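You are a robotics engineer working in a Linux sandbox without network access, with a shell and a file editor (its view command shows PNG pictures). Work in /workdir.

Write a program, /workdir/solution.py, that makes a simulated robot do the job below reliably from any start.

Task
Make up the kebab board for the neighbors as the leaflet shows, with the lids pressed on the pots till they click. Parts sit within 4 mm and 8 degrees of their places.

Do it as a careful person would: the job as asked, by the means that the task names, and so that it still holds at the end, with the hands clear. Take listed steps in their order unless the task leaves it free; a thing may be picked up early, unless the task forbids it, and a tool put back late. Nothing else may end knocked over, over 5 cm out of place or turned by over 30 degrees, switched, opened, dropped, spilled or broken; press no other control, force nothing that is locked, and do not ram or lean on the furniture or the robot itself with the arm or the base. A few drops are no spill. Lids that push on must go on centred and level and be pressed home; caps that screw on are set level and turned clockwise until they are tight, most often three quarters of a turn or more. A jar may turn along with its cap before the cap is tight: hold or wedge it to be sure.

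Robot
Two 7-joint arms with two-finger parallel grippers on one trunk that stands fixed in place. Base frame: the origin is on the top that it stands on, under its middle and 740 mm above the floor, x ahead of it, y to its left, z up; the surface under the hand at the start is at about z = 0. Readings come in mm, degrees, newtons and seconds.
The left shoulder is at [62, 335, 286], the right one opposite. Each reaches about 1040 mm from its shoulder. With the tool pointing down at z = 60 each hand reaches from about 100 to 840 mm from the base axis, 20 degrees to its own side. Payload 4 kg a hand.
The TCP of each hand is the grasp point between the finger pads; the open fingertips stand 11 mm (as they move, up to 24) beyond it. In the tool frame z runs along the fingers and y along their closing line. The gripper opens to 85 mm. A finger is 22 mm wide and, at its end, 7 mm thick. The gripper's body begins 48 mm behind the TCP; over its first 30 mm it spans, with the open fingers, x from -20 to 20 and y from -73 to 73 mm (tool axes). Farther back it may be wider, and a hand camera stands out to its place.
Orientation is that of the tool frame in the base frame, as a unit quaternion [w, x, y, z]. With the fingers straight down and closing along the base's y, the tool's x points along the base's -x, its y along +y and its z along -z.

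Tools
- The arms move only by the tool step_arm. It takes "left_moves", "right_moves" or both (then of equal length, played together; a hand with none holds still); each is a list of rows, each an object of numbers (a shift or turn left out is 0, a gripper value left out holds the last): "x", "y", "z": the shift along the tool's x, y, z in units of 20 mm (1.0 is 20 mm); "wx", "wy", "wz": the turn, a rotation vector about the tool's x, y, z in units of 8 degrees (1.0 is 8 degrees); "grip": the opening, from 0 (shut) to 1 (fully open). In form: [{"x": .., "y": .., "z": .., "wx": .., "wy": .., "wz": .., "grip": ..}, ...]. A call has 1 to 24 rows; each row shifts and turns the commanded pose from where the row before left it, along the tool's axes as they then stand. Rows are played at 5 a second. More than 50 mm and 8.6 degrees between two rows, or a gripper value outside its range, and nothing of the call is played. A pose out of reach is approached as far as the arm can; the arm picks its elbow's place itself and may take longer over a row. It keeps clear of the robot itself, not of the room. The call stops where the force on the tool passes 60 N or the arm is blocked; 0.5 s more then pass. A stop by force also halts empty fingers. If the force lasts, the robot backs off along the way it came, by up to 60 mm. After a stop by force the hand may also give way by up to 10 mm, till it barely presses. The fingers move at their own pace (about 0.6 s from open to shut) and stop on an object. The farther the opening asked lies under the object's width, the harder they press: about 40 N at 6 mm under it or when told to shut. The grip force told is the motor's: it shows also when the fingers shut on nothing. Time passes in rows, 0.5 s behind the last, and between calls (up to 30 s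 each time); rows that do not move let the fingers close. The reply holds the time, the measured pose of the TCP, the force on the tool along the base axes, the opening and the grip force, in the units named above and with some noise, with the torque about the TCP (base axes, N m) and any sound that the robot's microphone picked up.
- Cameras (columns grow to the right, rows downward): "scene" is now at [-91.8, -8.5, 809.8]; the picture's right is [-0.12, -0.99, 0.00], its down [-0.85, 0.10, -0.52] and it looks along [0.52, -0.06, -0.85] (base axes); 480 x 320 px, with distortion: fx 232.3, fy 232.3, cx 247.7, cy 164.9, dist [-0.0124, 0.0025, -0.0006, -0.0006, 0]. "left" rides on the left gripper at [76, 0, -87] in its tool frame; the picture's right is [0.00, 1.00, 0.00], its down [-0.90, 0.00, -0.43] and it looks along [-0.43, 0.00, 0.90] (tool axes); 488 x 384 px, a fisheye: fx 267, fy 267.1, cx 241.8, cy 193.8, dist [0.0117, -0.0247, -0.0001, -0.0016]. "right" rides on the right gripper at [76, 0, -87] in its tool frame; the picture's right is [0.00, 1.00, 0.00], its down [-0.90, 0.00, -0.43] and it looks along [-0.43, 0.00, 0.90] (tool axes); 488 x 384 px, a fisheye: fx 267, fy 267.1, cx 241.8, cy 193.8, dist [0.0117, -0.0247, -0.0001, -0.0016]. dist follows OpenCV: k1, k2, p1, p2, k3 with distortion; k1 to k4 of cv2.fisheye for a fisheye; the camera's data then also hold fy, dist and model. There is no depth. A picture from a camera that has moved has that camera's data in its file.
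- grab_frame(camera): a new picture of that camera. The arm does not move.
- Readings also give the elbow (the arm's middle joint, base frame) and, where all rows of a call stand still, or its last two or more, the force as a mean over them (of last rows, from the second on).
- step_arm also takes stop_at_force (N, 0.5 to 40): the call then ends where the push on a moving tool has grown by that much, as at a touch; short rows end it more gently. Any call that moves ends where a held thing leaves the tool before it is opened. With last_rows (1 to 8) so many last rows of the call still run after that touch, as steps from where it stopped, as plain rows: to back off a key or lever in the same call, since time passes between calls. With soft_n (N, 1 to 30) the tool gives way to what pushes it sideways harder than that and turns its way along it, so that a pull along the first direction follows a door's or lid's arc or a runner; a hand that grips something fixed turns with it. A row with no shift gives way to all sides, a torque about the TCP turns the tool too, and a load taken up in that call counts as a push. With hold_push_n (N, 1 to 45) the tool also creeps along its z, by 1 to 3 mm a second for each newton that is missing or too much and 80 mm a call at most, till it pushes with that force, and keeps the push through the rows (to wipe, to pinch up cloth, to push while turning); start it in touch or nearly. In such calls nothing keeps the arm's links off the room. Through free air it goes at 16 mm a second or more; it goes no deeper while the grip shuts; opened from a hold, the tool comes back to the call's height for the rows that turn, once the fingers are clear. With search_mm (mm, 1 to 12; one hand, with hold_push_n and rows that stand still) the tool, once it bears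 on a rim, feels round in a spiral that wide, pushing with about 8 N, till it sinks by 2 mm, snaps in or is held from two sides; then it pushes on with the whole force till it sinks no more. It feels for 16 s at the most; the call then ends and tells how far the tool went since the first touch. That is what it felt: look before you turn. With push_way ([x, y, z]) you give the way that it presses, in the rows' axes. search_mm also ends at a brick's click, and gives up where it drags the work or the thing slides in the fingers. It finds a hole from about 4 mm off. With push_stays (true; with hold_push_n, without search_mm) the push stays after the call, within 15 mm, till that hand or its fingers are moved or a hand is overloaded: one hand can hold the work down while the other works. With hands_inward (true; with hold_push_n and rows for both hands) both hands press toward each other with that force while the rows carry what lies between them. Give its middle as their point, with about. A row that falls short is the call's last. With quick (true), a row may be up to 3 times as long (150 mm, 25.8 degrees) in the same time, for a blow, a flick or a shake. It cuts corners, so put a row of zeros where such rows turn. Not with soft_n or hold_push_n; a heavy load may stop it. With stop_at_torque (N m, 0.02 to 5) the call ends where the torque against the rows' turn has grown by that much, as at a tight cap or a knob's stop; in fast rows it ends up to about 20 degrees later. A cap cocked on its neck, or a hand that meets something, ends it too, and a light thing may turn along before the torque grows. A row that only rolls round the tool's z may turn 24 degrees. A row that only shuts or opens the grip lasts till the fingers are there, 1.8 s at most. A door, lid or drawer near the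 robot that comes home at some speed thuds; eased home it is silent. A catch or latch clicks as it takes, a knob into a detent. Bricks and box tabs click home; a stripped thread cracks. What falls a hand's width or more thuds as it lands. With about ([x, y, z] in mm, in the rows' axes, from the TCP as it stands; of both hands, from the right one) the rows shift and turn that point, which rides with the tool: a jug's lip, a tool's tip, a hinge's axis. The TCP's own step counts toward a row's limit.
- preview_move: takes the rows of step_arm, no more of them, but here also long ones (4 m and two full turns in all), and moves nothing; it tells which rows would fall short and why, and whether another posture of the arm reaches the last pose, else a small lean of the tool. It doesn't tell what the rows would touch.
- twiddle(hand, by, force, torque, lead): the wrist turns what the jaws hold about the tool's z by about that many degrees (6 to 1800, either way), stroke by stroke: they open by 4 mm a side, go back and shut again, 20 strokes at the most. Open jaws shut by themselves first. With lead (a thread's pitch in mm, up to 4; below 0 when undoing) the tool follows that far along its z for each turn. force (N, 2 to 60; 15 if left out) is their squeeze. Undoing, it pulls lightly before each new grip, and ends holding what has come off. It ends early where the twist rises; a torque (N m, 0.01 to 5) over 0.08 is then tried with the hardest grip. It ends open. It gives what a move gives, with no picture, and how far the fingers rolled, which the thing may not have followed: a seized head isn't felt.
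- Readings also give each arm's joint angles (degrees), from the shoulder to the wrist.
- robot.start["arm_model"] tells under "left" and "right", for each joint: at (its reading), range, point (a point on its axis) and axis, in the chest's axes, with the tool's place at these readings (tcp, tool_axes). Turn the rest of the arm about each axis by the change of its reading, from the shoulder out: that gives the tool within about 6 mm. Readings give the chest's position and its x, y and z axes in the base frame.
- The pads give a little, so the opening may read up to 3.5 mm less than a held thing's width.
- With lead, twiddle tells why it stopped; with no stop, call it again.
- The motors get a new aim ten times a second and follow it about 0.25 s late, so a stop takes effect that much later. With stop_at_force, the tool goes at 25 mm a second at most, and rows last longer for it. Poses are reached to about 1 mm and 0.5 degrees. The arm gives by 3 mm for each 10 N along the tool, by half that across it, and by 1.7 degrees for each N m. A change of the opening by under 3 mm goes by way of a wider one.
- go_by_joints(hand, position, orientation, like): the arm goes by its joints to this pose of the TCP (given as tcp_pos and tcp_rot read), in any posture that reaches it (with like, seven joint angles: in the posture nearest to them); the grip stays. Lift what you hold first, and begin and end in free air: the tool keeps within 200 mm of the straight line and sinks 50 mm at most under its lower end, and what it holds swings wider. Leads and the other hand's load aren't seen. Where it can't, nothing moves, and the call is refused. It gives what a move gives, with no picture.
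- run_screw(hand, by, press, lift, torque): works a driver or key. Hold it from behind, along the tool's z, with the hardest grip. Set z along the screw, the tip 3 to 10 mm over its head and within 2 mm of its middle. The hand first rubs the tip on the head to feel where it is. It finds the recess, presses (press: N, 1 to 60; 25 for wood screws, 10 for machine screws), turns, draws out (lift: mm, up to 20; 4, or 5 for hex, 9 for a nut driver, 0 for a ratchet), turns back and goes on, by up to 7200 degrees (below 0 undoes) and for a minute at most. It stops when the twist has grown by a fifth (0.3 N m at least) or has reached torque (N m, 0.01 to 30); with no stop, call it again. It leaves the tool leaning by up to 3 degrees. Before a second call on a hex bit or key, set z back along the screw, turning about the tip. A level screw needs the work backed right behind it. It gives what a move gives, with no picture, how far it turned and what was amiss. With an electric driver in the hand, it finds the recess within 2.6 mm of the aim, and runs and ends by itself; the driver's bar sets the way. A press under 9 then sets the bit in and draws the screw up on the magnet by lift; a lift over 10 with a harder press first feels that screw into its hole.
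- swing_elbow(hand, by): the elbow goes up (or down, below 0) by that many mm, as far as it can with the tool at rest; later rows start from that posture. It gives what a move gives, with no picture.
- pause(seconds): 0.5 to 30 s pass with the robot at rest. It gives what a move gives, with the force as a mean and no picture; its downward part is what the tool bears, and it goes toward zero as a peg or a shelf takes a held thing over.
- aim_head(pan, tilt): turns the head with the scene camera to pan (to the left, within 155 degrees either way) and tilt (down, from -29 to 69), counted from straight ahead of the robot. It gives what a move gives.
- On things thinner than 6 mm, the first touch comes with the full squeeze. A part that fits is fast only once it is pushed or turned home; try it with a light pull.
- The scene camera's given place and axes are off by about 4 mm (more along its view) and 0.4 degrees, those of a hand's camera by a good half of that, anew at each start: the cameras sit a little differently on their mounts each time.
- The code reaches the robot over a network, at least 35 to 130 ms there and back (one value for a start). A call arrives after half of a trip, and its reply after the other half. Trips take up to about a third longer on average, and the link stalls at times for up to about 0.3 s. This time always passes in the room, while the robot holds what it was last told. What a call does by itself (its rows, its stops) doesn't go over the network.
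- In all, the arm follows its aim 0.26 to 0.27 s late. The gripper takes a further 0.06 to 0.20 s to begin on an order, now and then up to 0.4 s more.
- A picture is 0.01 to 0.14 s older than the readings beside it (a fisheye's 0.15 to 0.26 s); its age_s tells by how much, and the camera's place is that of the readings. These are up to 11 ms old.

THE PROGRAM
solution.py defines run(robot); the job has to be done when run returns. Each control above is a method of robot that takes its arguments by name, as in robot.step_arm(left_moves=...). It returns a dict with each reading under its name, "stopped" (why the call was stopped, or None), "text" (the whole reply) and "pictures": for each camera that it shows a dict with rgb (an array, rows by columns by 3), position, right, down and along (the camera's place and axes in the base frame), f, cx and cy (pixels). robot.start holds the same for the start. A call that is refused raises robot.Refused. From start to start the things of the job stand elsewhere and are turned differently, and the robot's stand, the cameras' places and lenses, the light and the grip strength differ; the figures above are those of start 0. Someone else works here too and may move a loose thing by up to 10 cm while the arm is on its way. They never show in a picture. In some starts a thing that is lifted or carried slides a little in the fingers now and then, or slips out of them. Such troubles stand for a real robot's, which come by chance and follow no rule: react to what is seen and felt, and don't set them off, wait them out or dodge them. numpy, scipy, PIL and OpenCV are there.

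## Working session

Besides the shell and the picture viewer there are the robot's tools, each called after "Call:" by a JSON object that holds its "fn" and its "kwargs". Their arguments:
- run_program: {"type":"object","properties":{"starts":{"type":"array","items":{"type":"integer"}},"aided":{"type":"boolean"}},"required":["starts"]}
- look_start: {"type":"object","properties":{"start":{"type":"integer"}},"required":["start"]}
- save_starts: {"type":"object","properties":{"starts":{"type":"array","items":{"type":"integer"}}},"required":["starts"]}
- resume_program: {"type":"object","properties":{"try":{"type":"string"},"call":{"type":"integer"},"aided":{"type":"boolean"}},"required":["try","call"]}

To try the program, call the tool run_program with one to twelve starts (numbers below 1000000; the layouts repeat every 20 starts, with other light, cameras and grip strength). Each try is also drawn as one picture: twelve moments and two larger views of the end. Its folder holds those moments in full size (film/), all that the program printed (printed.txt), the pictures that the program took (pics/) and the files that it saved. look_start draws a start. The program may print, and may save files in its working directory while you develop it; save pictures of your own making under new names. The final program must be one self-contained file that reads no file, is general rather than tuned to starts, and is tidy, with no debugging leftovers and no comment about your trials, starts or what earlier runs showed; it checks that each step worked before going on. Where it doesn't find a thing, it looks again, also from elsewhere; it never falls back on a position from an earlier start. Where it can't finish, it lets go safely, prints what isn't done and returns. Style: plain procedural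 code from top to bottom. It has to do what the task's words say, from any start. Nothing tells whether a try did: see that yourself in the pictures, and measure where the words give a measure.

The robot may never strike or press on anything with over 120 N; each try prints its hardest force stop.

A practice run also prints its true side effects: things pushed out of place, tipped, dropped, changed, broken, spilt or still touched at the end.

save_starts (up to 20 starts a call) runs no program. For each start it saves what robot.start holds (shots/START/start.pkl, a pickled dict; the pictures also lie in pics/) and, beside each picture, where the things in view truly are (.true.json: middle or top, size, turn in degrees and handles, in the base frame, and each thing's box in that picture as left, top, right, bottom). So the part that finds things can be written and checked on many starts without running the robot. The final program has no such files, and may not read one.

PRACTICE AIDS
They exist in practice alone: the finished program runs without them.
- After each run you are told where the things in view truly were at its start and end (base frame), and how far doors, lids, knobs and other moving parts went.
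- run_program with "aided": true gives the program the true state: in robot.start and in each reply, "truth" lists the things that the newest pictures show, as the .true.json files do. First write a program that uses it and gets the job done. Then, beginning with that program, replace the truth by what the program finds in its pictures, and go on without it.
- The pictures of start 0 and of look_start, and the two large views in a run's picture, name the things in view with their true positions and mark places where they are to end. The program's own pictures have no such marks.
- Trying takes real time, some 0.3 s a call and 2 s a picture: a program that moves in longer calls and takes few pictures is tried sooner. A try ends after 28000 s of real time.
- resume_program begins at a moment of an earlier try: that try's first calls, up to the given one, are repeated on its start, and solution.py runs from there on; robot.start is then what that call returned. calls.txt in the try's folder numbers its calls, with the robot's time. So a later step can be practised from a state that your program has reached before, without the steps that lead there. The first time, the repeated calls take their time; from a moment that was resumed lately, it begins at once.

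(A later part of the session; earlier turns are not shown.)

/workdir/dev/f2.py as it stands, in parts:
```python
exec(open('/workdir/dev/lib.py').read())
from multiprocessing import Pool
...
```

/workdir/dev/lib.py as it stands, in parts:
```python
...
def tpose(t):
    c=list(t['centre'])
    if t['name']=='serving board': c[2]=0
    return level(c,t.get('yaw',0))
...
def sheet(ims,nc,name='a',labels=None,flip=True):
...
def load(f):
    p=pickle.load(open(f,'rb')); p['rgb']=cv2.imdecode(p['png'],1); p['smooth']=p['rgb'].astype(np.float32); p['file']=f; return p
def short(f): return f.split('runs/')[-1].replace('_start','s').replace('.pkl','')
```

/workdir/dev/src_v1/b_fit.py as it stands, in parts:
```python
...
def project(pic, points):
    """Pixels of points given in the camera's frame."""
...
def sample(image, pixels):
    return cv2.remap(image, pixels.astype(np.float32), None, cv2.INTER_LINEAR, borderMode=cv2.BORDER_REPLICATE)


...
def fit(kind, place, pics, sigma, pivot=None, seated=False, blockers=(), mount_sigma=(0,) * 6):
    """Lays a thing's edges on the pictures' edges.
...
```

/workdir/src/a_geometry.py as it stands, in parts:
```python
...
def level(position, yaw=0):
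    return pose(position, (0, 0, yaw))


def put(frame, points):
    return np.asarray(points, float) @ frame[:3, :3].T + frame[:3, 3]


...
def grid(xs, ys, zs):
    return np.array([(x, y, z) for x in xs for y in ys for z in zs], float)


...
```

Call:
{"fn": "run_program", "kwargs": {"starts": [20,21], "aided": true}}

```text
start 20: the program ran to its end; ended at 833 s after 509 calls; force stops 0; side effects: none; picture: runs/016_start20/film.png
truly, at the start (base frame, mm): serving board middle [334.0, -17.0, 14.0], turned -89.0 degrees; skewer rest middle [509.0, 342.0, 31.0], turned -88.0 degrees; skewer rest middle [549.0, 343.0, 31.0], turned -88.0 degrees; lamb kebab middle [334.0, 445.0, 17.0], turned -18.0 degrees; lamb kebab middle [319.0, 395.0, 17.0], turned -17.0 degrees; lamb kebab middle [304.0, 344.0, 17.0], turned -15.0 degrees; lamb kebab middle [290.0, 293.0, 17.0], turned -14.0 degrees; rice pot middle [309.0, -379.0, 21.0], turned -59.0 degrees; toasted pita middle [443.0, -337.0, 47.0], turned -94.0 degrees; tzatziki pot middle [320.0, -265.0, 21.0], turned 80.0 degrees; toasted pita middle [436.0, -437.0, 47.0], turned -94.0 degrees; harissa pot middle [230.0, -535.0, 21.0], turned 30.0 degrees; toasted pita middle [429.0, -537.0, 47.0], turned -94.0 degrees; pot lid middle [604.0, -454.0, 5.0], turned 135.0 degrees; pot lid middle [629.0, -356.0, 5.0], turned -111.0 degrees; pot lid middle [166.0, -290.0, 5.0], turned 64.0 degrees
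truly, at the end (base frame, mm): serving board middle [334.0, -17.0, 14.0], turned -89.0 degrees; skewer rest middle [407.0, 75.0, 39.0], turned -89.0 degrees; skewer rest middle [257.0, 73.0, 39.0], turned -89.0 degrees; lamb kebab middle [334.0, -1.0, 56.0], turned 1.0 degrees; lamb kebab middle [332.0, 49.0, 56.0], turned 1.0 degrees; lamb kebab middle [333.0, 99.0, 56.0], turned 1.0 degrees; lamb kebab middle [332.0, 149.0, 56.0], turned 1.0 degrees; rice pot middle [262.0, -77.0, 40.0], turned -136.0 degrees; toasted pita middle [263.0, -170.0, 47.0], turned -89.0 degrees; tzatziki pot middle [335.0, -76.0, 40.0], turned 109.0 degrees; toasted pita middle [334.0, -169.0, 47.0], turned 90.0 degrees; harissa pot middle [406.0, -77.0, 40.0], turned 15.0 degrees; toasted pita middle [407.0, -169.0, 47.0], turned -89.0 degrees; pot lid middle [335.0, -76.0, 59.0], turned -99.0 degrees; pot lid middle [262.0, -77.0, 59.0], turned 22.0 degrees; pot lid middle [406.0, -77.0, 59.0], turned 68.0 degrees
The kebab board is made up.

start 21: the program ran to its end; ended at 824 s after 495 calls; force stops 0; side effects: none; picture: runs/016_start21/film.png
truly, at the start (base frame, mm): serving board middle [293.0, -230.0, 14.0], turned -91.0 degrees; skewer rest middle [492.0, 179.0, 31.0], turned -82.0 degrees; skewer rest middle [532.0, 184.0, 31.0], turned -82.0 degrees; lamb kebab middle [326.0, 207.0, 17.0], turned -4.0 degrees; lamb kebab middle [276.0, 288.0, 13.0], turned 14.0 degrees; lamb kebab middle [295.0, 86.0, 17.0], turned 7.0 degrees; lamb kebab middle [644.0, 157.0, 13.0], turned -104.0 degrees; rice pot middle [275.0, -623.0, 21.0], turned -90.0 degrees; toasted pita middle [451.0, -476.0, 47.0], turned -90.0 degrees; tzatziki pot middle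 [102.0, -650.0, 21.0], turned -59.0 degrees; toasted pita middle [450.0, -576.0, 47.0], turned -90.0 degrees; harissa pot middle [374.0, -574.0, 21.0], turned 93.0 degrees; toasted pita middle [450.0, -676.0, 47.0], turned -90.0 degrees; pot lid middle [602.0, -653.0, 5.0], turned 101.0 degrees; pot lid middle [309.0, -737.0, 5.0], turned 41.0 degrees; pot lid middle [644.0, -526.0, 5.0], turned 46.0 degrees
truly, at the end (base frame, mm): serving board middle [293.0, -230.0, 14.0], turned -91.0 degrees; skewer rest middle [370.0, -141.0, 39.0], turned -91.0 degrees; skewer rest middle [220.0, -137.0, 39.0], turned 89.0 degrees; lamb kebab middle [294.0, -214.0, 56.0], turned -1.0 degrees; lamb kebab middle [296.0, -164.0, 56.0], turned -1.0 degrees; lamb kebab middle [294.0, -114.0, 56.0], turned -1.0 degrees; lamb kebab middle [298.0, -64.0, 56.0], turned -1.0 degrees; rice pot middle [220.0, -289.0, 40.0], turned 12.0 degrees; toasted pita middle [361.0, -384.0, 47.0], turned -91.0 degrees; tzatziki pot middle [292.0, -290.0, 40.0], turned -31.0 degrees; toasted pita middle [290.0, -382.0, 47.0], turned -91.0 degrees; harissa pot middle [363.0, -292.0, 40.0], turned 131.0 degrees; toasted pita middle [217.0, -380.0, 47.0], turned 89.0 degrees; pot lid middle [220.0, -289.0, 59.0], turned -125.0 degrees; pot lid middle [292.0, -290.0, 59.0], turned 85.0 degrees; pot lid middle [363.0, -292.0, 59.0], turned 152.0 degrees
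The kebab board is made up.
```

```bash
cd /workdir; grep -v "fit measure board" runs/016_start21/log.txt | cut -c1-170 | head -150
```

```text
[0 t0 p0]  locate board
[18 t46 p5]   fit calibrate board n1 q 0.59 v 0.79 moved [-0.6 -7.5  0.   0.   0.  -0.1] err [-2.5  2.2  0. ] tilt 0/0
[18 t46 p5]   fit calibrate board n4 q 0.88 v 0.85 moved [ 1.9  2.9  0.   0.   0.  -0.3] err [0.4 0.2 0. ] tilt 0/0
[32 t77 p9]   fit calibrate board n1 q 0.76 v 1.00 moved [ 0.  -1.2  0.   0.   0.  -0.3] err [-0.9  0.2  0. ] tilt 0/0
[32 t77 p9]   fit calibrate board n4 q 0.88 v 0.86 moved [-0.1  1.2  0.   0.   0.   0. ] err [0.3 0.3 0. ] tilt 0/0
[35 t83 p10]   scan missing {'rice': 1, 'tzatziki': 1, 'harissa': 1, 'lid': 3, 'pita': 3}
[38 t94 p11]   scan missing {'rice': 1, 'tzatziki': 1, 'harissa': 1, 'lid': 3, 'pita': 3}
[41 t99 p12]   scan missing {'rice': 1, 'tzatziki': 1, 'harissa': 1, 'lid': 3, 'pita': 3}
[44 t108 p13]   scan missing {'tzatziki': 1, 'lid': 3, 'pita': 1}
[49 t123 p14]   scan missing {'lid': 2, 'pita': 1}
[52 t129 p15]   scan missing {}
[52 t129 p15] SURVEY 
    lid [ 308. -737.    5.] t0 y-29 e0.92 c0.98 
    lid [ 603. -653.    5.] t0 y166 e0.90 c1.00 
    lid [ 645. -527.    5.] t0 y-108 e0.89 c1.00 
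    pita [ 451. -577.   47.] t0 y90 e0.79 c0.93 
    pita [ 450. -677.   47.] t0 y90 e0.76 c0.98 
    pita [ 452. -477.   47.] t0 y90 e0.78 c0.92 
    tzatziki [ 102. -652.   21.] t0 y155 e0.65 c0.85 
    harissa [ 374. -576.   21.] t0 y130 e0.86 c0.79 
    rice [ 275. -624.   21.] t0 y-74 e0.73 c0.80 
    kebab [277. 289.  14.] t0 y-166 e0.83 c0.91 
    kebab [644. 157.  15.] t0 y-104 e0.83 c0.89 
    kebab [294.  86.  16.] t0 y-173 e0.80 c0.90 
    kebab [325. 209.  15.] t0 y176 e0.79 c0.89 
    rest [493. 179.  31.] t0 y98 e0.78 c0.79 
    rest [534. 172.  31.] t0 y98 e0.57 c0.70
[52 t129 p15] STEP 0 rest
[52 t129 p15]   choose rest [493. 179.  31.] t0 y98 e0.78 c0.79 cost 12 right lean 0 w 8 
[56 t140 p16]   scan missing {}
[60 t150 p17]   fit refit rest n1 q 0.72 v 1.00 moved [-0.1 -0.1  0.7  0.   0.   0. ] err [ 0.1 -0.4  0.7] tilt 0/0
[62 t154 p17]   feel free [  0.6  -0.1 -35.9] at [492.4 179.2  55.1] F [-0.4, 0.2, -0.3]
[63 t155 p17]   grasp -> True gap 7.9
[65 t157 p17]  pick -> ('right', 'gap', 7.9, array([491.9, 179.4, 155. , -81.9,   0. ]), array([ 40,  61, -34,  39,  30,  84,  36]))
[68 t163 p18]   fit measure rest n1 q 0.77 v 0.64 moved [-0.1 -0.2 -0.2  0.   0.4 -0.1] err [ 0.3 -0.   0.1] tilt 0/0
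[68 t163 p18]   fit measure rest n1 q 0.77 v 0.63 moved [-0.2 -0.2  7.7  0.   0.4 -0.1] err [ 0.3 -0.1  0. ] tilt 0/0
[68 t163 p18]   fit measure rest n1 q 0.59 v 0.71 moved [ 1.8 -0.2  7.1 -0.  -1.8 -0.1] err [ 0.3  1.9 -8.6] tilt 2/0
[71 t167 p19]   fit measure rest n1 q 0.76 v 0.64 moved [ 0. -0.  0.  0.  0.  0.] err [0.4 0.  0.8] tilt 0/0
[71 t167 p19]   fit measure rest n1 q 0.75 v 0.63 moved [-0.1 -0.   7.9  0.  -0.   0. ] err [ 0.4 -0.   0.7] tilt 0/0
[71 t167 p19]   fit measure rest n1 q 0.57 v 0.72 moved [ 2.   0.   7.3  0.  -2.7 -0. ] err [ 0.4  2.  -7.9] tilt 3/0
[75 t172 p19]   lower early 0.8 aside 0 gap 7.9 F [-0.5, 0.4, 0.7]
[78 t175 p19]  deliver -> True gap 85.2 [ 368.4 -140.5  171.7  -91.3    0.6] [-13  30 -62 112  32  56  23]
[80 t176 p20]   fit sits rest n1 q 0.68 v 1.00 moved [-0.2  0.9  0.3 -0.4  0.3 -0.1] err [-0.5  0.2  0.3] tilt 0/0
[80 t176 p20] STEP 1 rest
[80 t176 p20]   choose rest [532. 185.  31.] t0 y98 e0.73 c0.94 cost 20 right lean 10 w 8 
[84 t187 p21]   scan missing {}
[88 t198 p22]   fit refit rest n1 q 0.72 v 1.00 moved [ 0.2 -1.   0.1  0.   0.   0.2] err [0.  0.9 0.1] tilt 0/0
[90 t201 p22]   feel free [ -1.3   6.7 -35.8] at [533.  185.5  55.7] F [-0.2, -0.8, -0.1]
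[91 t202 p22]   grasp -> True gap 8.3
[93 t205 p22]  pick -> ('right', 'gap', 8.3, array([535. , 171.1, 155.3,  97.9,   9.9]), array([  38,   57,  -13,   44,    3,   73, -128]))
[96 t213 p23]   fit measure rest n1 q 0.69 v 0.71 moved [-0.5  0.2  0.7  0.  -0.1 -0.2] err [0.  0.5 0.9] tilt 0/0
[96 t213 p23]   fit measure rest n1 q 0.69 v 0.71 moved [-0.4  0.2  8.6  0.  -0.1 -0.2] err [0.  0.4 0.8] tilt 0/0
[96 t213 p23]   fit measure rest n1 q 0.45 v 0.82 moved [-1.2 -0.   5.4  0.   2.5 -0.1] err [ -0.2   1.2 -10.4] tilt 3/0
[99 t217 p24]   fit measure rest n1 q 0.65 v 0.73 moved [-0.1  0.   0.1  0.   0.3  0. ] err [ 0.5 -0.2  0.9] tilt 0/0
[99 t217 p24]   fit measure rest n1 q 0.65 v 0.73 moved [-0.   0.1  8.   0.   0.2  0. ] err [ 0.5 -0.3  0.7] tilt 0/0
[99 t217 p24]   fit measure rest n1 q 0.44 v 0.82 moved [-0.7 -0.3  4.4 -0.1  2.3  0. ] err [  0.1   0.4 -10.8] tilt 2/0
[103 t222 p24]   lower early 0.7 aside 0 gap 8.3 F [-0.4, -0.6, 0.3]
[106 t225 p24]  deliver -> True gap 85.1 [ 220.5 -118.9  172.1  -91.3    9.9] [  7  26 -67 121  30  62  -3]
[108 t226 p25]   fit sits rest n1 q 0.67 v 1.00 moved [-1.2 -0.7  1.4 -0.3  0.9  0.2] err [0.1 0.3 1.4] tilt 1/0
[108 t226 p25] STEP 2 kebab
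[108 t226 p25]   choose kebab [324. 209.  16.] t0 y-4 e0.79 c0.93 cost 14 right lean 10 w 29 
[111 t232 p26]   scan missing {}
[115 t241 p27]   fit refit kebab n1 q 0.68 v 1.00 moved [-0.2 -0.3  0.1  0.   0.   0.1] err [-0.3  0.5 -0.7] tilt 0/0
[117 t244 p27]   feel free [ -6.2   0.1 -34.8] at [326.5 206.8  30.3] F [-0.3, -0.4, 0.0]
[118 t246 p27]   grasp -> True gap 29.6
[120 t249 p27]  pick -> ('right', 'gap', 29.6, array([338.2, 204.9, 132.8, 175.9,   9.9]), array([ 50,  53, -17,  57,   5,  74, -67]))
[130 t263 p29]   lower early -0.9 aside 0 gap 29.6 F [-0.7, -0.8, 1.6]
[133 t266 p29]  deliver -> True gap 85.3 [ 312.3 -211.9  178.9  178.6    9.9] [-14  18 -43 118   9  57 -35]
[135 t268 p30]   fit sits kebab n1 q 0.65 v 0.88 moved [-0.1 -0.2 -0.3 -0.   0.8  0.2] err [-0.5 -0.1 -0.3] tilt 1/1
[135 t268 p30] STEP 3 kebab
[135 t268 p30]   choose kebab [276. 289.  13.] t0 y14 e0.79 c0.90 cost 9 right lean 0 w 29 
[138 t273 p31]   scan missing {}
[142 t283 p32]   fit refit kebab n1 q 0.70 v 1.00 moved [-0.3 -0.  -0.3  0.   0.   0. ] err [-0.3 -0.1  0.6] tilt 0/0
[144 t286 p32]   feel free [ -1.4  -0.1 -35.6] at [274.6 286.9  26.6] F [0.0, 0.1, 0.0]
[145 t287 p32]   grasp -> True gap 29.1
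[147 t290 p32]  pick -> ('right', 'gap', 29.1, array([ 274.6,  287.5,  126.6, -166.1,    0.3]), array([ 60,  59, -31,  48,  27,  77, -69]))
[157 t304 p34]   lower early 0.3 aside 0 gap 29.1 F [0.0, 0.2, 0.3]
[160 t308 p34]  deliver -> True gap 85.0 [ 293.8 -162.1  180.2  178.4    0. ] [-22  22 -73 123  27  53 -68]
[162 t309 p35]   fit sits kebab n1 q 0.63 v 0.90 moved [-0.9 -0.2 -0.9 -0.   0.3 -0.1] err [-2.2  0.1 -0.9] tilt 0/2
[162 t309 p35] STEP 4 kebab
[162 t309 p35]   choose kebab [295.  84.  16.] t0 y7 e0.77 c0.92 cost 4 right lean 0 w 29 
[165 t314 p36]   scan missing {}
[169 t322 p37]   fit refit kebab n1 q 0.68 v 1.00 moved [ 0.  -0.3 -0.1  0.   0.  -0.1] err [ 0.  -0.5 -0.2] tilt 0/0
[171 t325 p37]   feel free [ -0.5   0.  -36.8] at [295.3  85.6  29.3] F [0.3, -0.5, 0.0]
[172 t326 p37]   grasp -> True gap 29.2
[174 t329 p37]  pick -> ('right', 'gap', 29.2, array([ 296.4,   86.6,  129.1, -172.4,    0.3]), array([ 33,  42, -44,  93,  33,  58, -80]))
[184 t341 p39]   lower early -0.9 aside 0 gap 29.2 F [-0.2, -0.3, -0.4]
[187 t344 p39]  deliver -> True gap 85.1 [ 295.1 -111.6  179.5  178.9    0.2] [  5  17 -45 118  15  50 -61]
[189 t346 p40]   fit sits kebab n1 q 0.60 v 0.90 moved [-1.2  0.3  0.3  0.   0.9 -0.1] err [-0.3  0.4  0.3] tilt 1/1
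[189 t346 p40] STEP 5 kebab
[189 t346 p40]   choose kebab [645. 157.  13.] t0 y-104 e0.79 c0.91 cost 244 left lean 16 w 29 
[194 t359 p41]   scan missing {}
[198 t368 p42]   fit refit kebab n1 q 0.74 v 1.00 moved [ 0.   0.1 -0.1  0.   0.   0. ] err [ 0.4 -0.   0.2] tilt 0/0
[200 t372 p42]   feel free [ 10.2  -2.4 -34.1] at [638.9 158.   33.7] F [-0.3, -1.0, 0.3]
[201 t373 p42]   grasp -> True gap 28.0
[203 t376 p42]  pick -> ('left', 'gap', 28.0, array([619.2, 161.7, 133.5,  75.7,  16. ]), array([ -7,  44, -42,  90,  44,  45,  53]))
[214 t394 p44]   lower early -0.4 aside 0 gap 28.0 F [-0.8, 0.4, -0.3]
[217 t399 p44]  deliver -> True gap 85.3 [296.4 -98.9 180.1 178.6  15.8] [ 55  42 -19  72  18  82 -75]
[219 t400 p45]   fit sits kebab n1 q 0.60 v 0.87 moved [ 0.4 -0.4 -0.6 -0.   0.8  0.2] err [-1.2  0.6 -0.6] tilt 1/4
[219 t400 p45] STEP 6 rice
[219 t400 p45]   choose rice [ 275. -624.   21.] t0 y-74 e0.73 c0.80 cost 91 right lean 20 w 52.2 
[224 t413 p46]   scan missing {}
[228 t423 p47]   fit refit rice n1 q 0.68 v 1.00 moved [ 0.1 -0.   0.1  0.   0.   0.6] err [ 0.1 -0.7  0.1] tilt 0/0
[230 t426 p47]   feel free [ -0.8  13.  -33.4] at [ 275.4 -624.3   44.8] F [-0.9, 0.4, 0.2]
[231 t428 p47]   grasp -> True gap 52.4
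[233 t430 p47]  pick -> ('right', 'gap', 52.4, array([ 277.1, -647.8,  144.7,   91.3,   19.7]), array([-88,  41, -43,  94,  15,  70, -46]))
[236 t435 p48]   fit measure rice n1 q 0.66 v 0.88 moved [ 0.1 -0.1  0.3  0.1  0.2  0. ] err [1.  0.1 0.2] tilt 0/1
[236 t435 p48]   fit measure rice n1 q 0.66 v 0.88 moved [-0.2  0.   8.1  0.2  0.3  0. ] err [ 0.6 -0.   0. ] tilt 1/1
[236 t435 p48]   fit measure rice n1 q 0.51 v 0.89 moved [-2.6  0.5  8.7  0.8  2.9  0. ] err [-1.6 -0.7 -7.3] tilt 3/1
[239 t439 p49]   fit measure rice n1 q 0.64 v 0.87 moved [-0.8  0.1 -0.4  0.1  0.3  0. ] err [-0.3 -0.2 -0.4] tilt 0/1
[239 t439 p49]   fit measure rice n1 q 0.64 v 0.87 moved [-1.1  0.2  7.4  0.2  0.4  0. ] err [-0.7 -0.3 -0.7] tilt 0/1
[239 t439 p49]   fit measure rice n1 q 0.44 v 0.91 moved [ 1.1 -0.4  2.  -0.3 -0.9  0. ] err [  1.6   0.1 -14.1] tilt 1/1
[243 t443 p49]   lower early 0.1 aside 0 gap 52.4 F [-0.1, -0.7, 0.6]
[246 t447 p49]  deliver -> True gap 85.1 [ 255.7 -280.7  167.2 -166.8   19.6] [-36  29 -68 123  22  66 -33]
[248 t448 p50]   fit sits rice n1 q 0.80 v 1.00 moved [-0.3  0.5  0.1  0.6 -0.2  0.1] err [ 0.4 -0.1  0.1] tilt 1/0
[248 t448 p50] STEP 7 tzatziki
[248 t448 p50]   choose tzatziki [ 102. -651.   21.] t0 y120 e0.75 c0.82 cost 17 right lean 10 w 52.2 
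[251 t454 p51]   scan missing {}
[255 t461 p52]   fit refit tzatziki n1 q 0.77 v 1.00 moved [ 0.2  0.6 -0.5  0.   0.   0. ] err [ 0.  -0.7 -0.5] tilt 0/0
[257 t464 p52]   feel free [ -6.8   1.4 -36.1] at [ 103.  -650.5   42.5] F [-0.6, 0.3, 0.0]
[258 t466 p52]   grasp -> True gap 50.9
[260 t469 p52]  pick -> ('right', 'gap', 50.9, array([ 115.3, -653.7,  141.6,  165.3,   10.1]), array([-101,   25,  -37,  117,   29,   53,   30]))
[263 t474 p53]   fit measure tzatziki n1 q 0.69 v 0.89 moved [-0.5 -0.3  0.3 -0.5  0.5  0. ] err [ 0.3  0.4 -0.3] tilt 1/0
[263 t474 p53]   fit measure tzatziki n1 q 0.67 v 0.89 moved [ 0.5  0.4  7.4  0.  -0.1  0. ] err [-0.9  0.3 -1.2] tilt 0/0
[263 t474 p53]   fit measure tzatziki n1 q 0.45 v 0.87 moved [ 3.   3.4  7.1  4.3 -4.2  0. ] err [-4.6 -0.8 -9.6] tilt 6/0
[266 t478 p54]   fit measure tzatziki n1 q 0.72 v 0.89 moved [ 0.2  0.2 -0.1  0.1 -0.2 -0. ] err [ 0.7  0.1 -0.1] tilt 0/1
[266 t478 p54]   fit measure tzatziki n1 q 0.72 v 0.89 moved [ 0.5  0.4  7.6  0.2 -0.3 -0. ] err [ 0.4  0.1 -0.4] tilt 0/1
[266 t478 p54]   fit measure tzatziki n1 q 0.37 v 0.89 moved [ 0.2  0.3 -1.1  0.7 -0.7 -0. ] err [  0.6  -0.  -17. ] tilt 1/1
[270 t483 p54]   lower early -0.1 aside 0 gap 50.9 F [-0.6, 0.7, 1.0]
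[273 t487 p54]  deliver -> True gap 84.7 [ 312.2 -284.7  171.4 -166.3   10.5] [-42  30 -73 121  29  63 -33]
[275 t488 p55]   fit sits tzatziki n1 q 0.83 v 1.00 moved [ 0.5 -0.1  0.2 -0.4 -0.1 -0. ] err [0.7 1.  0.2] tilt 0/0
[275 t488 p55] STEP 8 harissa
[275 t488 p55]   choose harissa [ 374. -575.   21.] t0 y125 e0.77 c0.83 cost 3 right lean 0 w 52.2 
[278 t492 p56]   scan missing {'pita': -2}
[282 t500 p57]   fit refit harissa n1 q 0.69 v 1.00 moved [ 0.1  0.4 -0.6  0.   0.  -0. ] err [-0.4 -0.5 -0.6] tilt 0/0
[284 t503 p57]   feel free [  0.1  -0.3 -36.5] at [ 373.8 -575.3   41.6] F [0.3, 0.0, -0.3]
[285 t505 p57]   grasp -> True gap 51.1
[287 t507 p57]  pick -> ('right', 'gap', 51.1, array([ 373.3, -574.6,  141.1,  170.4,    0.2]), array([-73,  34, -51, 109,  33,  53,  -4]))
[291 t514 p58]   fit measure harissa n1 q 0.70 v 0.89 moved [-0.3 -0.2  0.5 -0.4  0.3  0. ] err [ 0.6 -0.3 -0.4] tilt 0/0
[291 t514 p58]   fit measure harissa n1 q 0.69 v 0.89 moved [-0.2 -0.1  8.3 -0.3  0.2  0. ] err [ 0.4 -0.4 -0.7] tilt 0/0
[291 t514 p58]   fit measure harissa n1 q 0.46 v 0.89 moved [ 1.6  1.4  7.4  1.8 -1.9 -0. ] err [-1.7 -1.3 -9.5] tilt 3/0
[294 t518 p59]   fit measure harissa n1 q 0.74 v 0.89 moved [-0.1  0.   0.1 -0.  -0.   0. ] err [ 0.2 -0.4 -0.5] tilt 0/0
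[294 t518 p59]   fit measure harissa n1 q 0.73 v 0.89 moved [ 0.   0.1  7.9  0.1 -0.1  0. ] err [ 0.1 -0.5 -0.7] tilt 0/0
[294 t518 p59]   fit measure harissa n1 q 0.51 v 0.89 moved [ 1.5  1.5  7.6  2.8 -2.9 -0. ] err [-1.8 -1.4 -9.1] tilt 4/0
[298 t523 p59]   lower early -0.1 aside 0 gap 51.1 F [-0.2, 0.1, 0.5]
[301 t527 p59]  deliver -> True gap 85.0 [ 363.7 -290.   170.8 -151.     0.3] [-44  25 -67 121  29  52 -11]
[303 t528 p60]   fit sits harissa n1 q 0.88 v 1.00 moved [-0.3  0.1  0.1 -1.3  0.8 -0.3] err [0.8 0.4 0.1] tilt 2/0
[303 t528 p60] STEP 9 lid
[303 t528 p60]   choose lid [ 603. -653.    5.] t0 y166 e0.90 c1.00 cost 58 right lean 20 w 58.7 
[307 t537 p61]   scan missing {'pita': -2}
```

View /workdir/runs/016_start21/film.png

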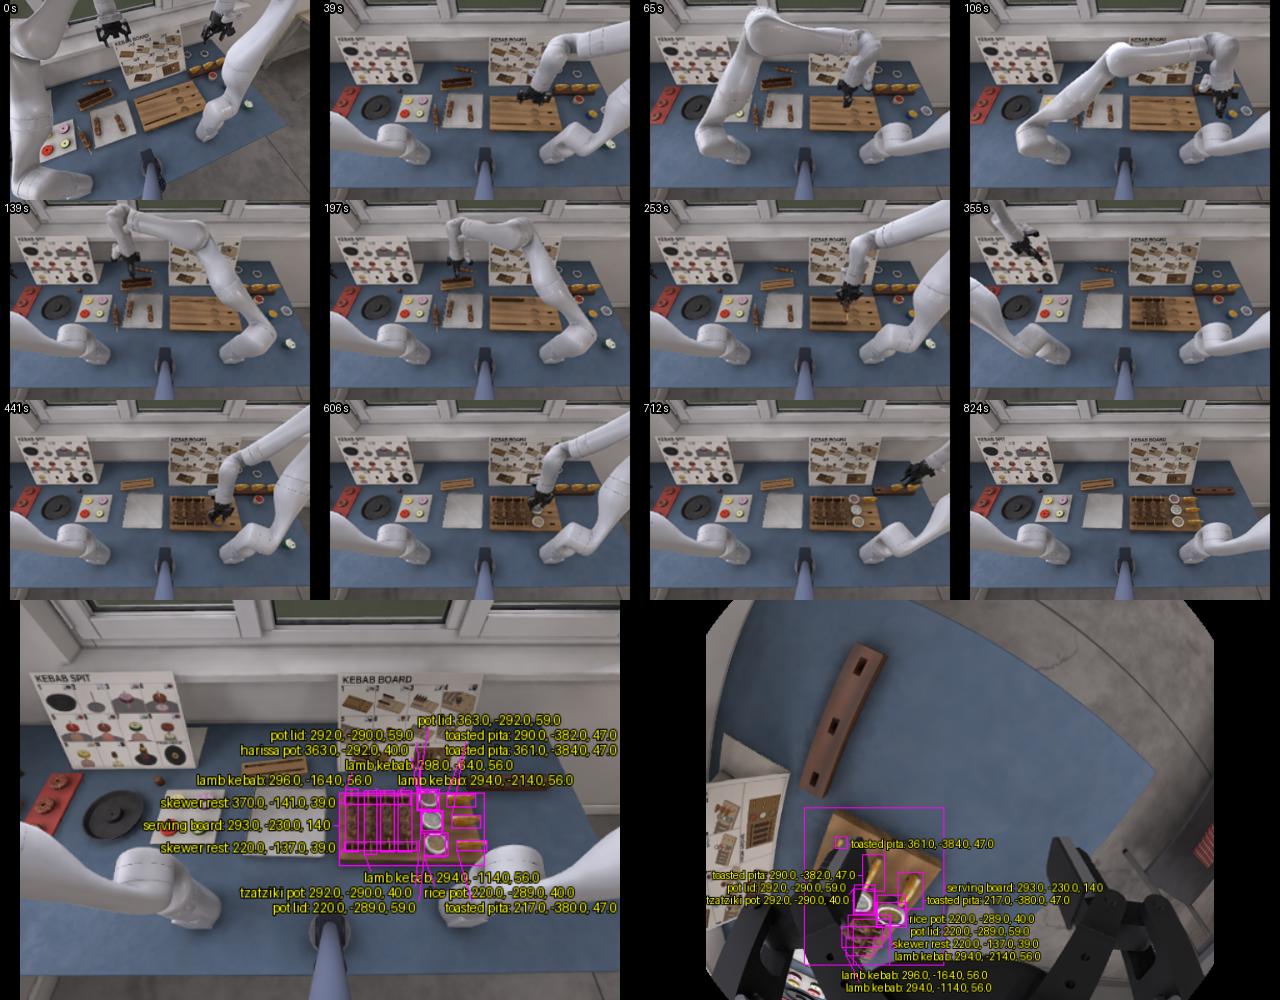

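```bash
cd /workdir && grep -v "fit measure" runs/016_start21/log.txt | cut -c1-170 | tail -n +118; grep -v "fit \|scan missing {}\|feel free\|grasp -> True\|pick -> (\|deliver -> True" runs/016_start20/log.txt | cut -c1-150 | tail -n +20; grep "fit sits" runs/016_start20/log.txt | tail -12 | cut -c1-150
```

```text
[303 t528 p60] STEP 9 lid
[303 t528 p60]   choose lid [ 603. -653.    5.] t0 y166 e0.90 c1.00 cost 58 right lean 20 w 58.7 
[307 t537 p61]   scan missing {'pita': -2}
[311 t545 p62]   fit refit lid n1 q 0.89 v 1.00 moved [ 0.3  0.3  0.5  0.   0.  -0. ] err [0.1 0.4 0.5] tilt 0/0
[313 t548 p62]   feel free [  6.3  10.7 -33.4] at [ 601.1 -652.8   24.8] F [0.7, 0.8, 0.3]
[314 t550 p62]   grasp -> True gap 58.4
[316 t552 p62]  pick -> ('right', 'gap', 58.4, array([ 587.5, -673.8,  126.5,   60.9,   20.2]), array([-54,  60, -33,  52,   8,  75, -85]))
[327 t568 p64] deliver/lower/feel/shift !! heard: snap
[327 t569 p64]   lower early 1.2 aside 0 gap 58.4 F [-1.1, 0.1, 0.2]
[331 t575 p64]  deliver -> True gap 84.8 [ 256.  -281.   176.9 -166.5   20.2] [-36  27 -67 122  19  68 -29]
[333 t576 p65]   fit sits lid n1 q 0.90 v 1.00 moved [ 0.7 -0.3  0.5  0.   0.1  0. ] err [0.  0.  0.5] tilt 0/0
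[333 t576 p65] STEP 10 lid
[333 t576 p65]   choose lid [ 308. -737.    5.] t0 y-29 e0.86 c1.00 cost 14 right lean 10 w 58.7 
[336 t582 p66]   scan missing {'pita': -2}
[340 t590 p67]   fit refit lid n1 q 0.87 v 1.00 moved [ 0.3 -0.4  0.5  0.   0.  -0. ] err [-0.3  0.1  0.5] tilt 0/0
[342 t593 p67]   feel free [ -5.4   2.7 -35.2] at [ 310.5 -737.3   23.5] F [0.2, 0.5, 0.0]
[343 t595 p67]   grasp -> True gap 58.6
[345 t597 p67]  pick -> ('right', 'gap', 58.6, array([ 319.3, -744.5,  124.7,  151.1,   10.3]), array([-78,  49, -43,  81,  35,  73,   0]))
[356 t610 p69] deliver/lower/feel/shift !! heard: snap
[356 t612 p69]   lower early 1.2 aside 0 gap 58.6 F [0.7, 0.1, 0.2]
[360 t618 p69]  deliver -> True gap 85.2 [ 311.3 -286.3  178.5 -166.1   10.3] [-43  26 -70 120  25  62 -27]
[362 t619 p70]   fit sits lid n1 q 0.88 v 1.00 moved [-0.3 -0.6  0.6  0.1  0.3  0. ] err [-0.2 -0.5  0.6] tilt 0/0
[362 t619 p70] STEP 11 lid
[362 t619 p70]   choose lid [ 644. -526.    5.] t0 y-108 e0.88 c0.99 cost 19 right lean 10 w 58.7 
[366 t628 p71]   scan missing {'pita': -2}
[370 t636 p72]   fit refit lid n1 q 0.88 v 1.00 moved [-0.2 -0.1  0.7  0.   0.   0. ] err [ 0.1 -0.1  0.7] tilt 0/0
[372 t639 p72]   feel free [  6.1   3.4 -33.7] at [ 643.6 -526.    24.4] F [-0.8, 0.6, -0.2]
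[373 t640 p72]   grasp -> True gap 58.2
[375 t643 p72]  pick -> ('right', 'gap', 58.2, array([ 632.4, -531.4,  123.6,   27. ,    9.9]), array([ -32,   46,  -17,   73,    6,   54, -135]))
[386 t658 p74] deliver/lower/feel/shift !! heard: snap
[386 t659 p74]   lower early 1.0 aside 0 gap 58.2 F [0.1, 0.3, 0.0]
[390 t665 p74]  deliver -> True gap 85.3 [ 376.7 -305.5  181.1  133.4    9.9] [-45  27 -59 113  17  58 -68]
[392 t666 p75]   fit sits lid n1 q 0.89 v 1.00 moved [-0.1 -0.1  0.7  0.4  0.  -0. ] err [0.5 0.4 0.7] tilt 0/0
[392 t666 p75] STEP 12 pita
[392 t666 p75]   choose pita [ 451. -476.   47.] t0 y89 e0.81 c0.95 cost 5 right lean 0 w 9 
[395 t670 p76]   scan missing {'pita': -2}
[399 t678 p77]   fit refit pita n1 q 0.81 v 1.00 moved [ 0.1  0.3  0.3  0.   0.  -0.1] err [-0.1 -0.3  0.3] tilt 0/0
[401 t681 p77]   feel free [ -0.4   0.1 -36. ] at [ 450.5 -476.6   80.1] F [0.2, 0.4, 0.3]
[402 t682 p77]   grasp -> True gap 9.4
[404 t685 p77]  pick -> ('right', 'gap', 9.4, array([ 450.4, -475.1,  179.4,   88.9,    0.1]), array([-44,  27, -34, 102,  17,  56, -87]))
[414 t696 p79]   lower early 0.3 aside 0 gap 9.4 F [-0.1, 0.0, 1.0]
[417 t700 p79]  deliver -> True gap 85.2 [ 361.5 -383.1  189.8   88.2    0.1] [-49  13 -45 120  12  51 -95]
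[419 t701 p80]   fit sits pita n1 q 0.82 v 1.00 moved [-0.2  0.1 -0.5  0.   0.6 -0.4] err [ 0.3  0.1 -0.5] tilt 1/0
[419 t701 p80] STEP 13 pita
[419 t701 p80]   choose pita [ 450. -577.   47.] t0 y89 e0.87 c0.89 cost 51 right lean 20 w 9 
[422 t706 p81]   scan missing {'pita': -2}
[426 t713 p82]   fit refit pita n1 q 0.77 v 1.00 moved [ 0.1 -0.1  0.6  0.   0.  -0.3] err [ 0.4 -0.3  0.6] tilt 0/0
[428 t716 p82]   feel free [ -0.1  12.6 -33.6] at [ 449.3 -579.9   82.7] F [0.3, -0.1, -0.1]
[429 t717 p82]   grasp -> True gap 9.2
[431 t720 p82]  pick -> ('right', 'gap', 9.2, array([ 449.4, -603.6,  182. ,   88.6,   20.2]), array([-64,  44, -38,  77,   8,  76, -61]))
[441 t733 p84]   lower early 0.5 aside 0 gap 9.2 F [0.7, -0.5, 1.1]
[444 t737 p84]  deliver -> True gap 85.1 [ 289.5 -424.1  185.5   88.7   19.9] [-93  25 -68 122   6  56 -70]
[446 t738 p85]   fit sits pita n1 q 0.80 v 1.00 moved [-0.5 -0.7 -0.4 -0.2 -0.8 -0.6] err [ 0.3 -0.3 -0.4] tilt 1/0
[446 t738 p85] STEP 14 pita
[446 t738 p85]   choose pita [ 451. -514.   47.] t0 y-90 e0.74 c0.69 cost 132 right lean 30 w 9 
[449 t742 p86]   scan missing {'pita': -1}
[449 t742 p86]  pick -> None
[449 t742 p86]   choose pita [ 450. -676.   47.] t0 y89 e0.84 c0.70 cost 145 right lean 30 w 9 
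[452 t751 p87]   scan missing {}
[456 t758 p88]   fit refit pita n1 q 0.76 v 1.00 moved [ 0.  -0.2 -0.2  0.   0.   0.1] err [ 0.3  0.8 -0.2] tilt 0/0
[458 t761 p88]   feel free [ -0.7 -17.5 -31.5] at [ 449.9 -671.3   82.2] F [-0.2, 0.7, -0.1]
[459 t762 p88]   grasp -> True gap 9.4
[461 t765 p88]  pick -> ('right', 'gap', 9.4, array([ 451.4, -636.1,  182.2,  -90.5,   30. ]), array([-53,  35, -48, 104,  65,  64,  63]))
[471 t782 p90]   lower early -0.1 aside 0 gap 9.4 F [1.6, 0.0, 0.2]
[474 t785 p90]  deliver -> True gap 85.0 [ 215.6 -438.2  176.5   88.4   29.9] [-93  20 -41 125  -6  62 -36]
[476 t786 p91]   fit sits pita n1 q 0.78 v 1.00 moved [ 0.2 -0.6 -0.9  0.4  1.1 -0.2] err [-0.  -0.5 -0.9] tilt 1/0
[494 t818 p97]   fit sits rest n6 q 0.71 v 0.62 moved [-1.1  0.6 -0.3 -0.3  0.1 -0. ] err [ 0.1  0.1 -0.3] tilt 0/0
[494 t818 p97]   fit sits rest n6 q 0.73 v 0.66 moved [ 0.8 -0.2 -0.7 -0.1 -0.2  0.1] err [ 0.5  0.1 -0.7] tilt 0/0
[494 t818 p97]   fit sits kebab n6 q 0.68 v 0.77 moved [-0.2 -0.9  0.1  0.  -0.  -0.1] err [-0.4  0.1  0.1] tilt 0/2
[494 t818 p97]   fit sits kebab n6 q 0.68 v 0.67 moved [ 0.6 -0.9  0.  -0.   0.1 -0.1] err [-0.4  0.2  0. ] tilt 0/2
[494 t818 p97]   fit sits kebab n6 q 0.67 v 0.62 moved [-1.8 -0.9 -0.7  0.   0.2 -0.1] err [ 0.5  0.2 -0.7] tilt 0/26
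[494 t818 p97]   fit sits kebab n6 q 0.67 v 0.57 moved [ 0.7 -0.4 -0.9  0.   0.4  0. ] err [ 0.2  0.6 -0.9] tilt 0/4
[494 t818 p97]   fit sits lid n6 q 0.87 v 0.93 moved [ 0.5 -0.3  0.4 -0.2 -0.1  0.2] err [-0.2  0.3  0.4] tilt 0/0
[494 t818 p97]   fit sits lid n6 q 0.87 v 1.00 moved [-0.3 -0.7  0.5 -0.1  0.  -0.1] err [-0.3 -0.6  0.5] tilt 0/0
[494 t818 p97]   fit sits lid n6 q 0.86 v 0.85 moved [-0.3 -0.3  0.8 -0.  -0.1 -0. ] err [ 0.6 -0.   0.8] tilt 0/0
[494 t818 p97]   fit sits pita n6 q 0.70 v 0.78 moved [-0.1 -0.1 -1.8 -0.2  1.3 -0.6] err [ 0.7  0.  -1.8] tilt 1/0
[494 t818 p97]   fit sits pita n6 q 0.69 v 0.91 moved [-0.4 -0.1 -1.4  0.5  1.3 -0.3] err [-0.3 -0.5 -1.4] tilt 1/0
[494 t818 p97]   fit sits pita n6 q 0.72 v 0.87 moved [ 0.1 -1.5 -0.8 -1.9 -1.1  0.4] err [-0.9 -0.4 -0.8] tilt 2/0
[495 t824 p97] end; cpu 88 wall 1030
    kebab [333. 446.  17.] t0 y-18 e0.77 c0.90 
    rest [509. 341.  31.] t0 y-88 e0.75 c0.77 
    rest [549. 342.  31.] t0 y-88 e0.74 c0.54
[53 t131 p15] STEP 0 rest
[53 t131 p15]   choose rest [509. 341.  31.] t0 y-88 e0.75 c0.77 cost 34 left lean 0 w 8 
[76 t170 p19]   lower early 0.4 aside 0 gap 8.1 F [-0.4, 0.2, 1.9]
[81 t175 p20] STEP 1 rest
[81 t175 p20]   choose rest [549. 343.  31.] t0 y-88 e0.70 c0.77 cost 4 left lean 0 w 8 
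[104 t213 p24]   lower early 0.1 aside 0 gap 8.0 F [0.5, -0.5, 0.4]
[109 t218 p25] STEP 2 kebab
[109 t218 p25]   choose kebab [333. 446.  17.] t0 y162 e0.75 c0.93 cost 11 left lean 0 w 29 
[112 t224 p26]  pick -> None
[112 t224 p26]   choose kebab [333. 446.  18.] t0 y-18 e0.75 c0.87 cost 10 left lean 0 w 29 
[115 t230 p27]  pick -> None
[115 t230 p27]   choose kebab [333. 446.  16.] t0 y162 e0.72 c0.90 cost 10 left lean 0 w 29 
[118 t236 p28]  pick -> None
[118 t236 p28]   choose kebab [333. 446.  17.] t0 y-18 e0.74 c0.87 cost 10 left lean 0 w 29 
[140 t275 p32]   lower early -0.4 aside 0 gap 28.9 F [-0.3, 0.0, 0.2]
[145 t279 p33] STEP 3 kebab
[145 t279 p33]   choose kebab [319. 395.  17.] t0 y-16 e0.74 c0.89 cost 12 left lean 10 w 29 
[167 t315 p37]   lower early -0.5 aside 0 gap 29.2 F [-0.5, 0.1, -0.2]
[172 t319 p38] STEP 4 kebab
[172 t319 p38]   choose kebab [304. 343.  16.] t0 y-15 e0.73 c0.90 cost 15 left lean 10 w 29 
[194 t353 p42]   lower early -1.3 aside 0 gap 29.4 F [0.3, 0.4, 0.0]
[199 t358 p43] STEP 5 kebab
[199 t358 p43]   choose kebab [290. 292.  15.] t0 y166 e0.73 c0.92 cost 34 left lean 10 w 29 
[202 t362 p44]  pick -> None
[202 t362 p44]   choose kebab [289. 293.  16.] t0 y-14 e0.73 c0.86 cost 22 left lean 10 w 29 
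[224 t393 p48]   lower early -1.2 aside 0 gap 29.5 F [-0.4, -1.0, 1.5]
[229 t398 p49] STEP 6 rice
[229 t398 p49]   choose rice [ 310. -378.   21.] t0 y79 e0.72 c0.76 cost 20 left lean 10 w 52.2 
[251 t435 p53]   lower early -0.5 aside 0 gap 51.3 F [0.0, -1.2, 0.9]
[256 t440 p54] STEP 7 tzatziki
[256 t440 p54]   choose tzatziki [ 320. -265.   21.] t0 y77 e0.78 c0.77 cost 3 left lean 0 w 52.2 
[278 t473 p58]   lower early -0.3 aside 0 gap 52.4 F [-0.6, 0.6, -0.1]
[283 t478 p59] STEP 8 harissa
[283 t478 p59]   choose harissa [ 232. -535.   21.] t0 y-44 e0.78 c0.71 cost 41 right lean 10 w 52.2 
[308 t522 p63]   lower early 0.3 aside 0 gap 51.3 F [-0.1, -1.1, 0.0]
[313 t527 p64] STEP 9 lid
[313 t527 p64]   choose lid [ 629. -356.    5.] t0 y-43 e0.85 c0.88 cost 13 right lean 10 w 58.7 
[337 t564 p68] deliver/lower/feel/shift !! heard: snap
[337 t565 p68]   lower early 1.1 aside 0 gap 58.3 F [0.3, 0.2, 0.4]
[343 t572 p69] STEP 10 lid
[343 t572 p69]   choose lid [ 604. -454.    5.] t0 y100 e0.78 c0.99 cost 6 right lean 0 w 58.7 
[367 t608 p73] deliver/lower/feel/shift !! heard: snap
[367 t610 p73]   lower early 1.2 aside 0 gap 58.8 F [-0.3, 0.0, 0.9]
[373 t617 p74] STEP 11 lid
[373 t617 p74]   choose lid [ 166. -289.    5.] t0 y-124 e0.78 c0.44 cost 51 left lean 10 w 58.7 
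[398 t660 p78] deliver/lower/feel/shift !! heard: snap
[398 t662 p78]   lower early 1.3 aside 0 gap 57.9 F [0.8, -0.3, -0.3]
[404 t669 p79] STEP 12 pita
[404 t669 p79]   choose pita [ 430. -536.   47.] t0 y86 e0.75 c0.96 cost 33 right lean 0 w 9 
[409 t681 p80]   scan missing {'pita': -2}
[429 t710 p83]   lower early -0.1 aside 0 gap 9.3 F [-0.8, 0.0, 1.2]
[434 t715 p84] STEP 13 pita
[434 t715 p84]   choose pita [ 436. -437.   47.] t0 y-94 e0.83 c0.83 cost 9 right lean 0 w 9 
[437 t719 p85]   scan missing {'pita': -2}
[457 t751 p88]   lower early 0.1 aside 0 gap 9.1 F [0.5, 0.1, -0.6]
[462 t756 p89] STEP 14 pita
[462 t756 p89]   choose pita [ 443. -338.   47.] t0 y-95 e0.81 c0.95 cost 12 right lean 10 w 9 
[465 t759 p90]   scan missing {'pita': -2}
[485 t786 p93]   lower early 0.6 aside 0 gap 9.0 F [-0.3, -0.3, 0.6]
[509 t833 p100] end; cpu 103 wall 1036
[508 t824 p100]   fit sits rest n6 q 0.70 v 0.61 moved [ 0.4 -0.4 -0.5 -0.2 -0.1  0. ] err [ 0.5  0.2 -0.5] tilt 0/0
[508 t824 p100]   fit sits rest n6 q 0.66 v 0.66 moved [ 1.3 -0.5 -0.5 -1.3 -0.2  0.2] err [ 0.5 -0.1 -0.5] tilt 1/0
[508 t824 p100]   fit sits kebab n6 q 0.63 v 0.77 moved [ 0.1 -0.7  0.2  0.   0.   0.3] err [-0.3  0.2  0.2] tilt 0/1
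[508 t824 p100]   fit sits kebab n6 q 0.63 v 0.67 moved [-1.  -0.7  0.1 -0.  -0.   0.2] err [0.2 0.2 0.1] tilt 0/1
[508 t824 p100]   fit sits kebab n6 q 0.61 v 0.63 moved [ 0.2 -0.6  0.2 -0.  -0.2  0.2] err [-0.1  0.3  0.2] tilt 0/3
[508 t824 p100]   fit sits kebab n6 q 0.61 v 0.58 moved [-0.7 -0.5  0.2  0.   0.1  0.2] err [-0.4  0.4  0.2] tilt 0/1
[508 t824 p100]   fit sits lid n6 q 0.83 v 0.94 moved [ 0.8 -0.3  0.5  0.2  0.2 -0.1] err [0.6 0.1 0.5] tilt 0/0
[508 t824 p100]   fit sits lid n6 q 0.81 v 1.00 moved [-0.9 -0.3  0.4  0.3 -0.2 -0. ] err [-0.3 -0.3  0.4] tilt 0/0
[508 t824 p100]   fit sits lid n6 q 0.79 v 0.83 moved [0.6 0.2 0.7 0.2 0.3 0.1] err [ 0.2 -0.1  0.7] tilt 0/0
[508 t824 p100]   fit sits pita n6 q 0.67 v 0.74 moved [ 0.  -0.2 -0.3 -0.8 -0.4 -0.1] err [ 0.3  0.4 -0.3] tilt 1/0
[508 t824 p100]   fit sits pita n6 q 0.67 v 0.91 moved [ 0.2  1.  -0.9  0.   0.5 -0.1] err [ 0.  -0.1 -0.9] tilt 1/0
[508 t824 p100]   fit sits pita n6 q 0.67 v 0.87 moved [ 0.2  0.5 -1.1 -2.2 -0.4 -0.4] err [ 0.6 -0.1 -1.1] tilt 2/0
```

```bash
cd /workdir && cat > dev/k3.py <<'E'
exec(open('/workdir/dev/lib.py').read())
D=[]
for f in sorted(glob.glob('runs/01[356]*/p*.pkl')):
    q=pickle.load(open(f,'rb'))
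    if q['camera']=='scene' or q['step'] not in (2,3,4,5) or q['stack'][-1] not in('pick','grasp'): continue
    p=load(f)
    for t in p['truth']:
        if t['name']=='lamb kebab' and t['centre'][2]<20 and norm(np.array(t['centre'][:2])-p['tool'][:2,3])<75:
            F,e,v,_=fit('kebab',tpose(t)@level((0,0,0),180*(len(D)%2)),[p],(3,3,1.5,0,0,2))
            D.append(dict(f=f,P=F,sign=1-2*(len(D)%2),close=p['gap']<70,target=norm((F-p['tool'])[:2,3])<35 ))
pickle.dump(D,open('out/keb.pkl','wb')); print(len(D),sum(d['close'] for d in D))
ims=[];lab=[]
for d in [d for d in D if d['target']][::3][:40]:
    p=load(d['f']); xs=np.arange(66,114,.25); ys=np.arange(-10,10,.25); row=[]
    for s in (1,-1):
        pts=grid(s*d['sign']*xs,ys,[0]).reshape(len(xs),-1,3)
        px=project(p,put(inv(p['eye'])@d['P'],pts)); row.append(sample(p['rgb'],px).swapaxes(0,1))
    ims.append(np.vstack(row)); lab.append(short(d['f'])+(' c' if d['close'] else ''))
sheet(ims,8,labels=lab)
E
python3 dev/k3.py
```

```text
168 81
```

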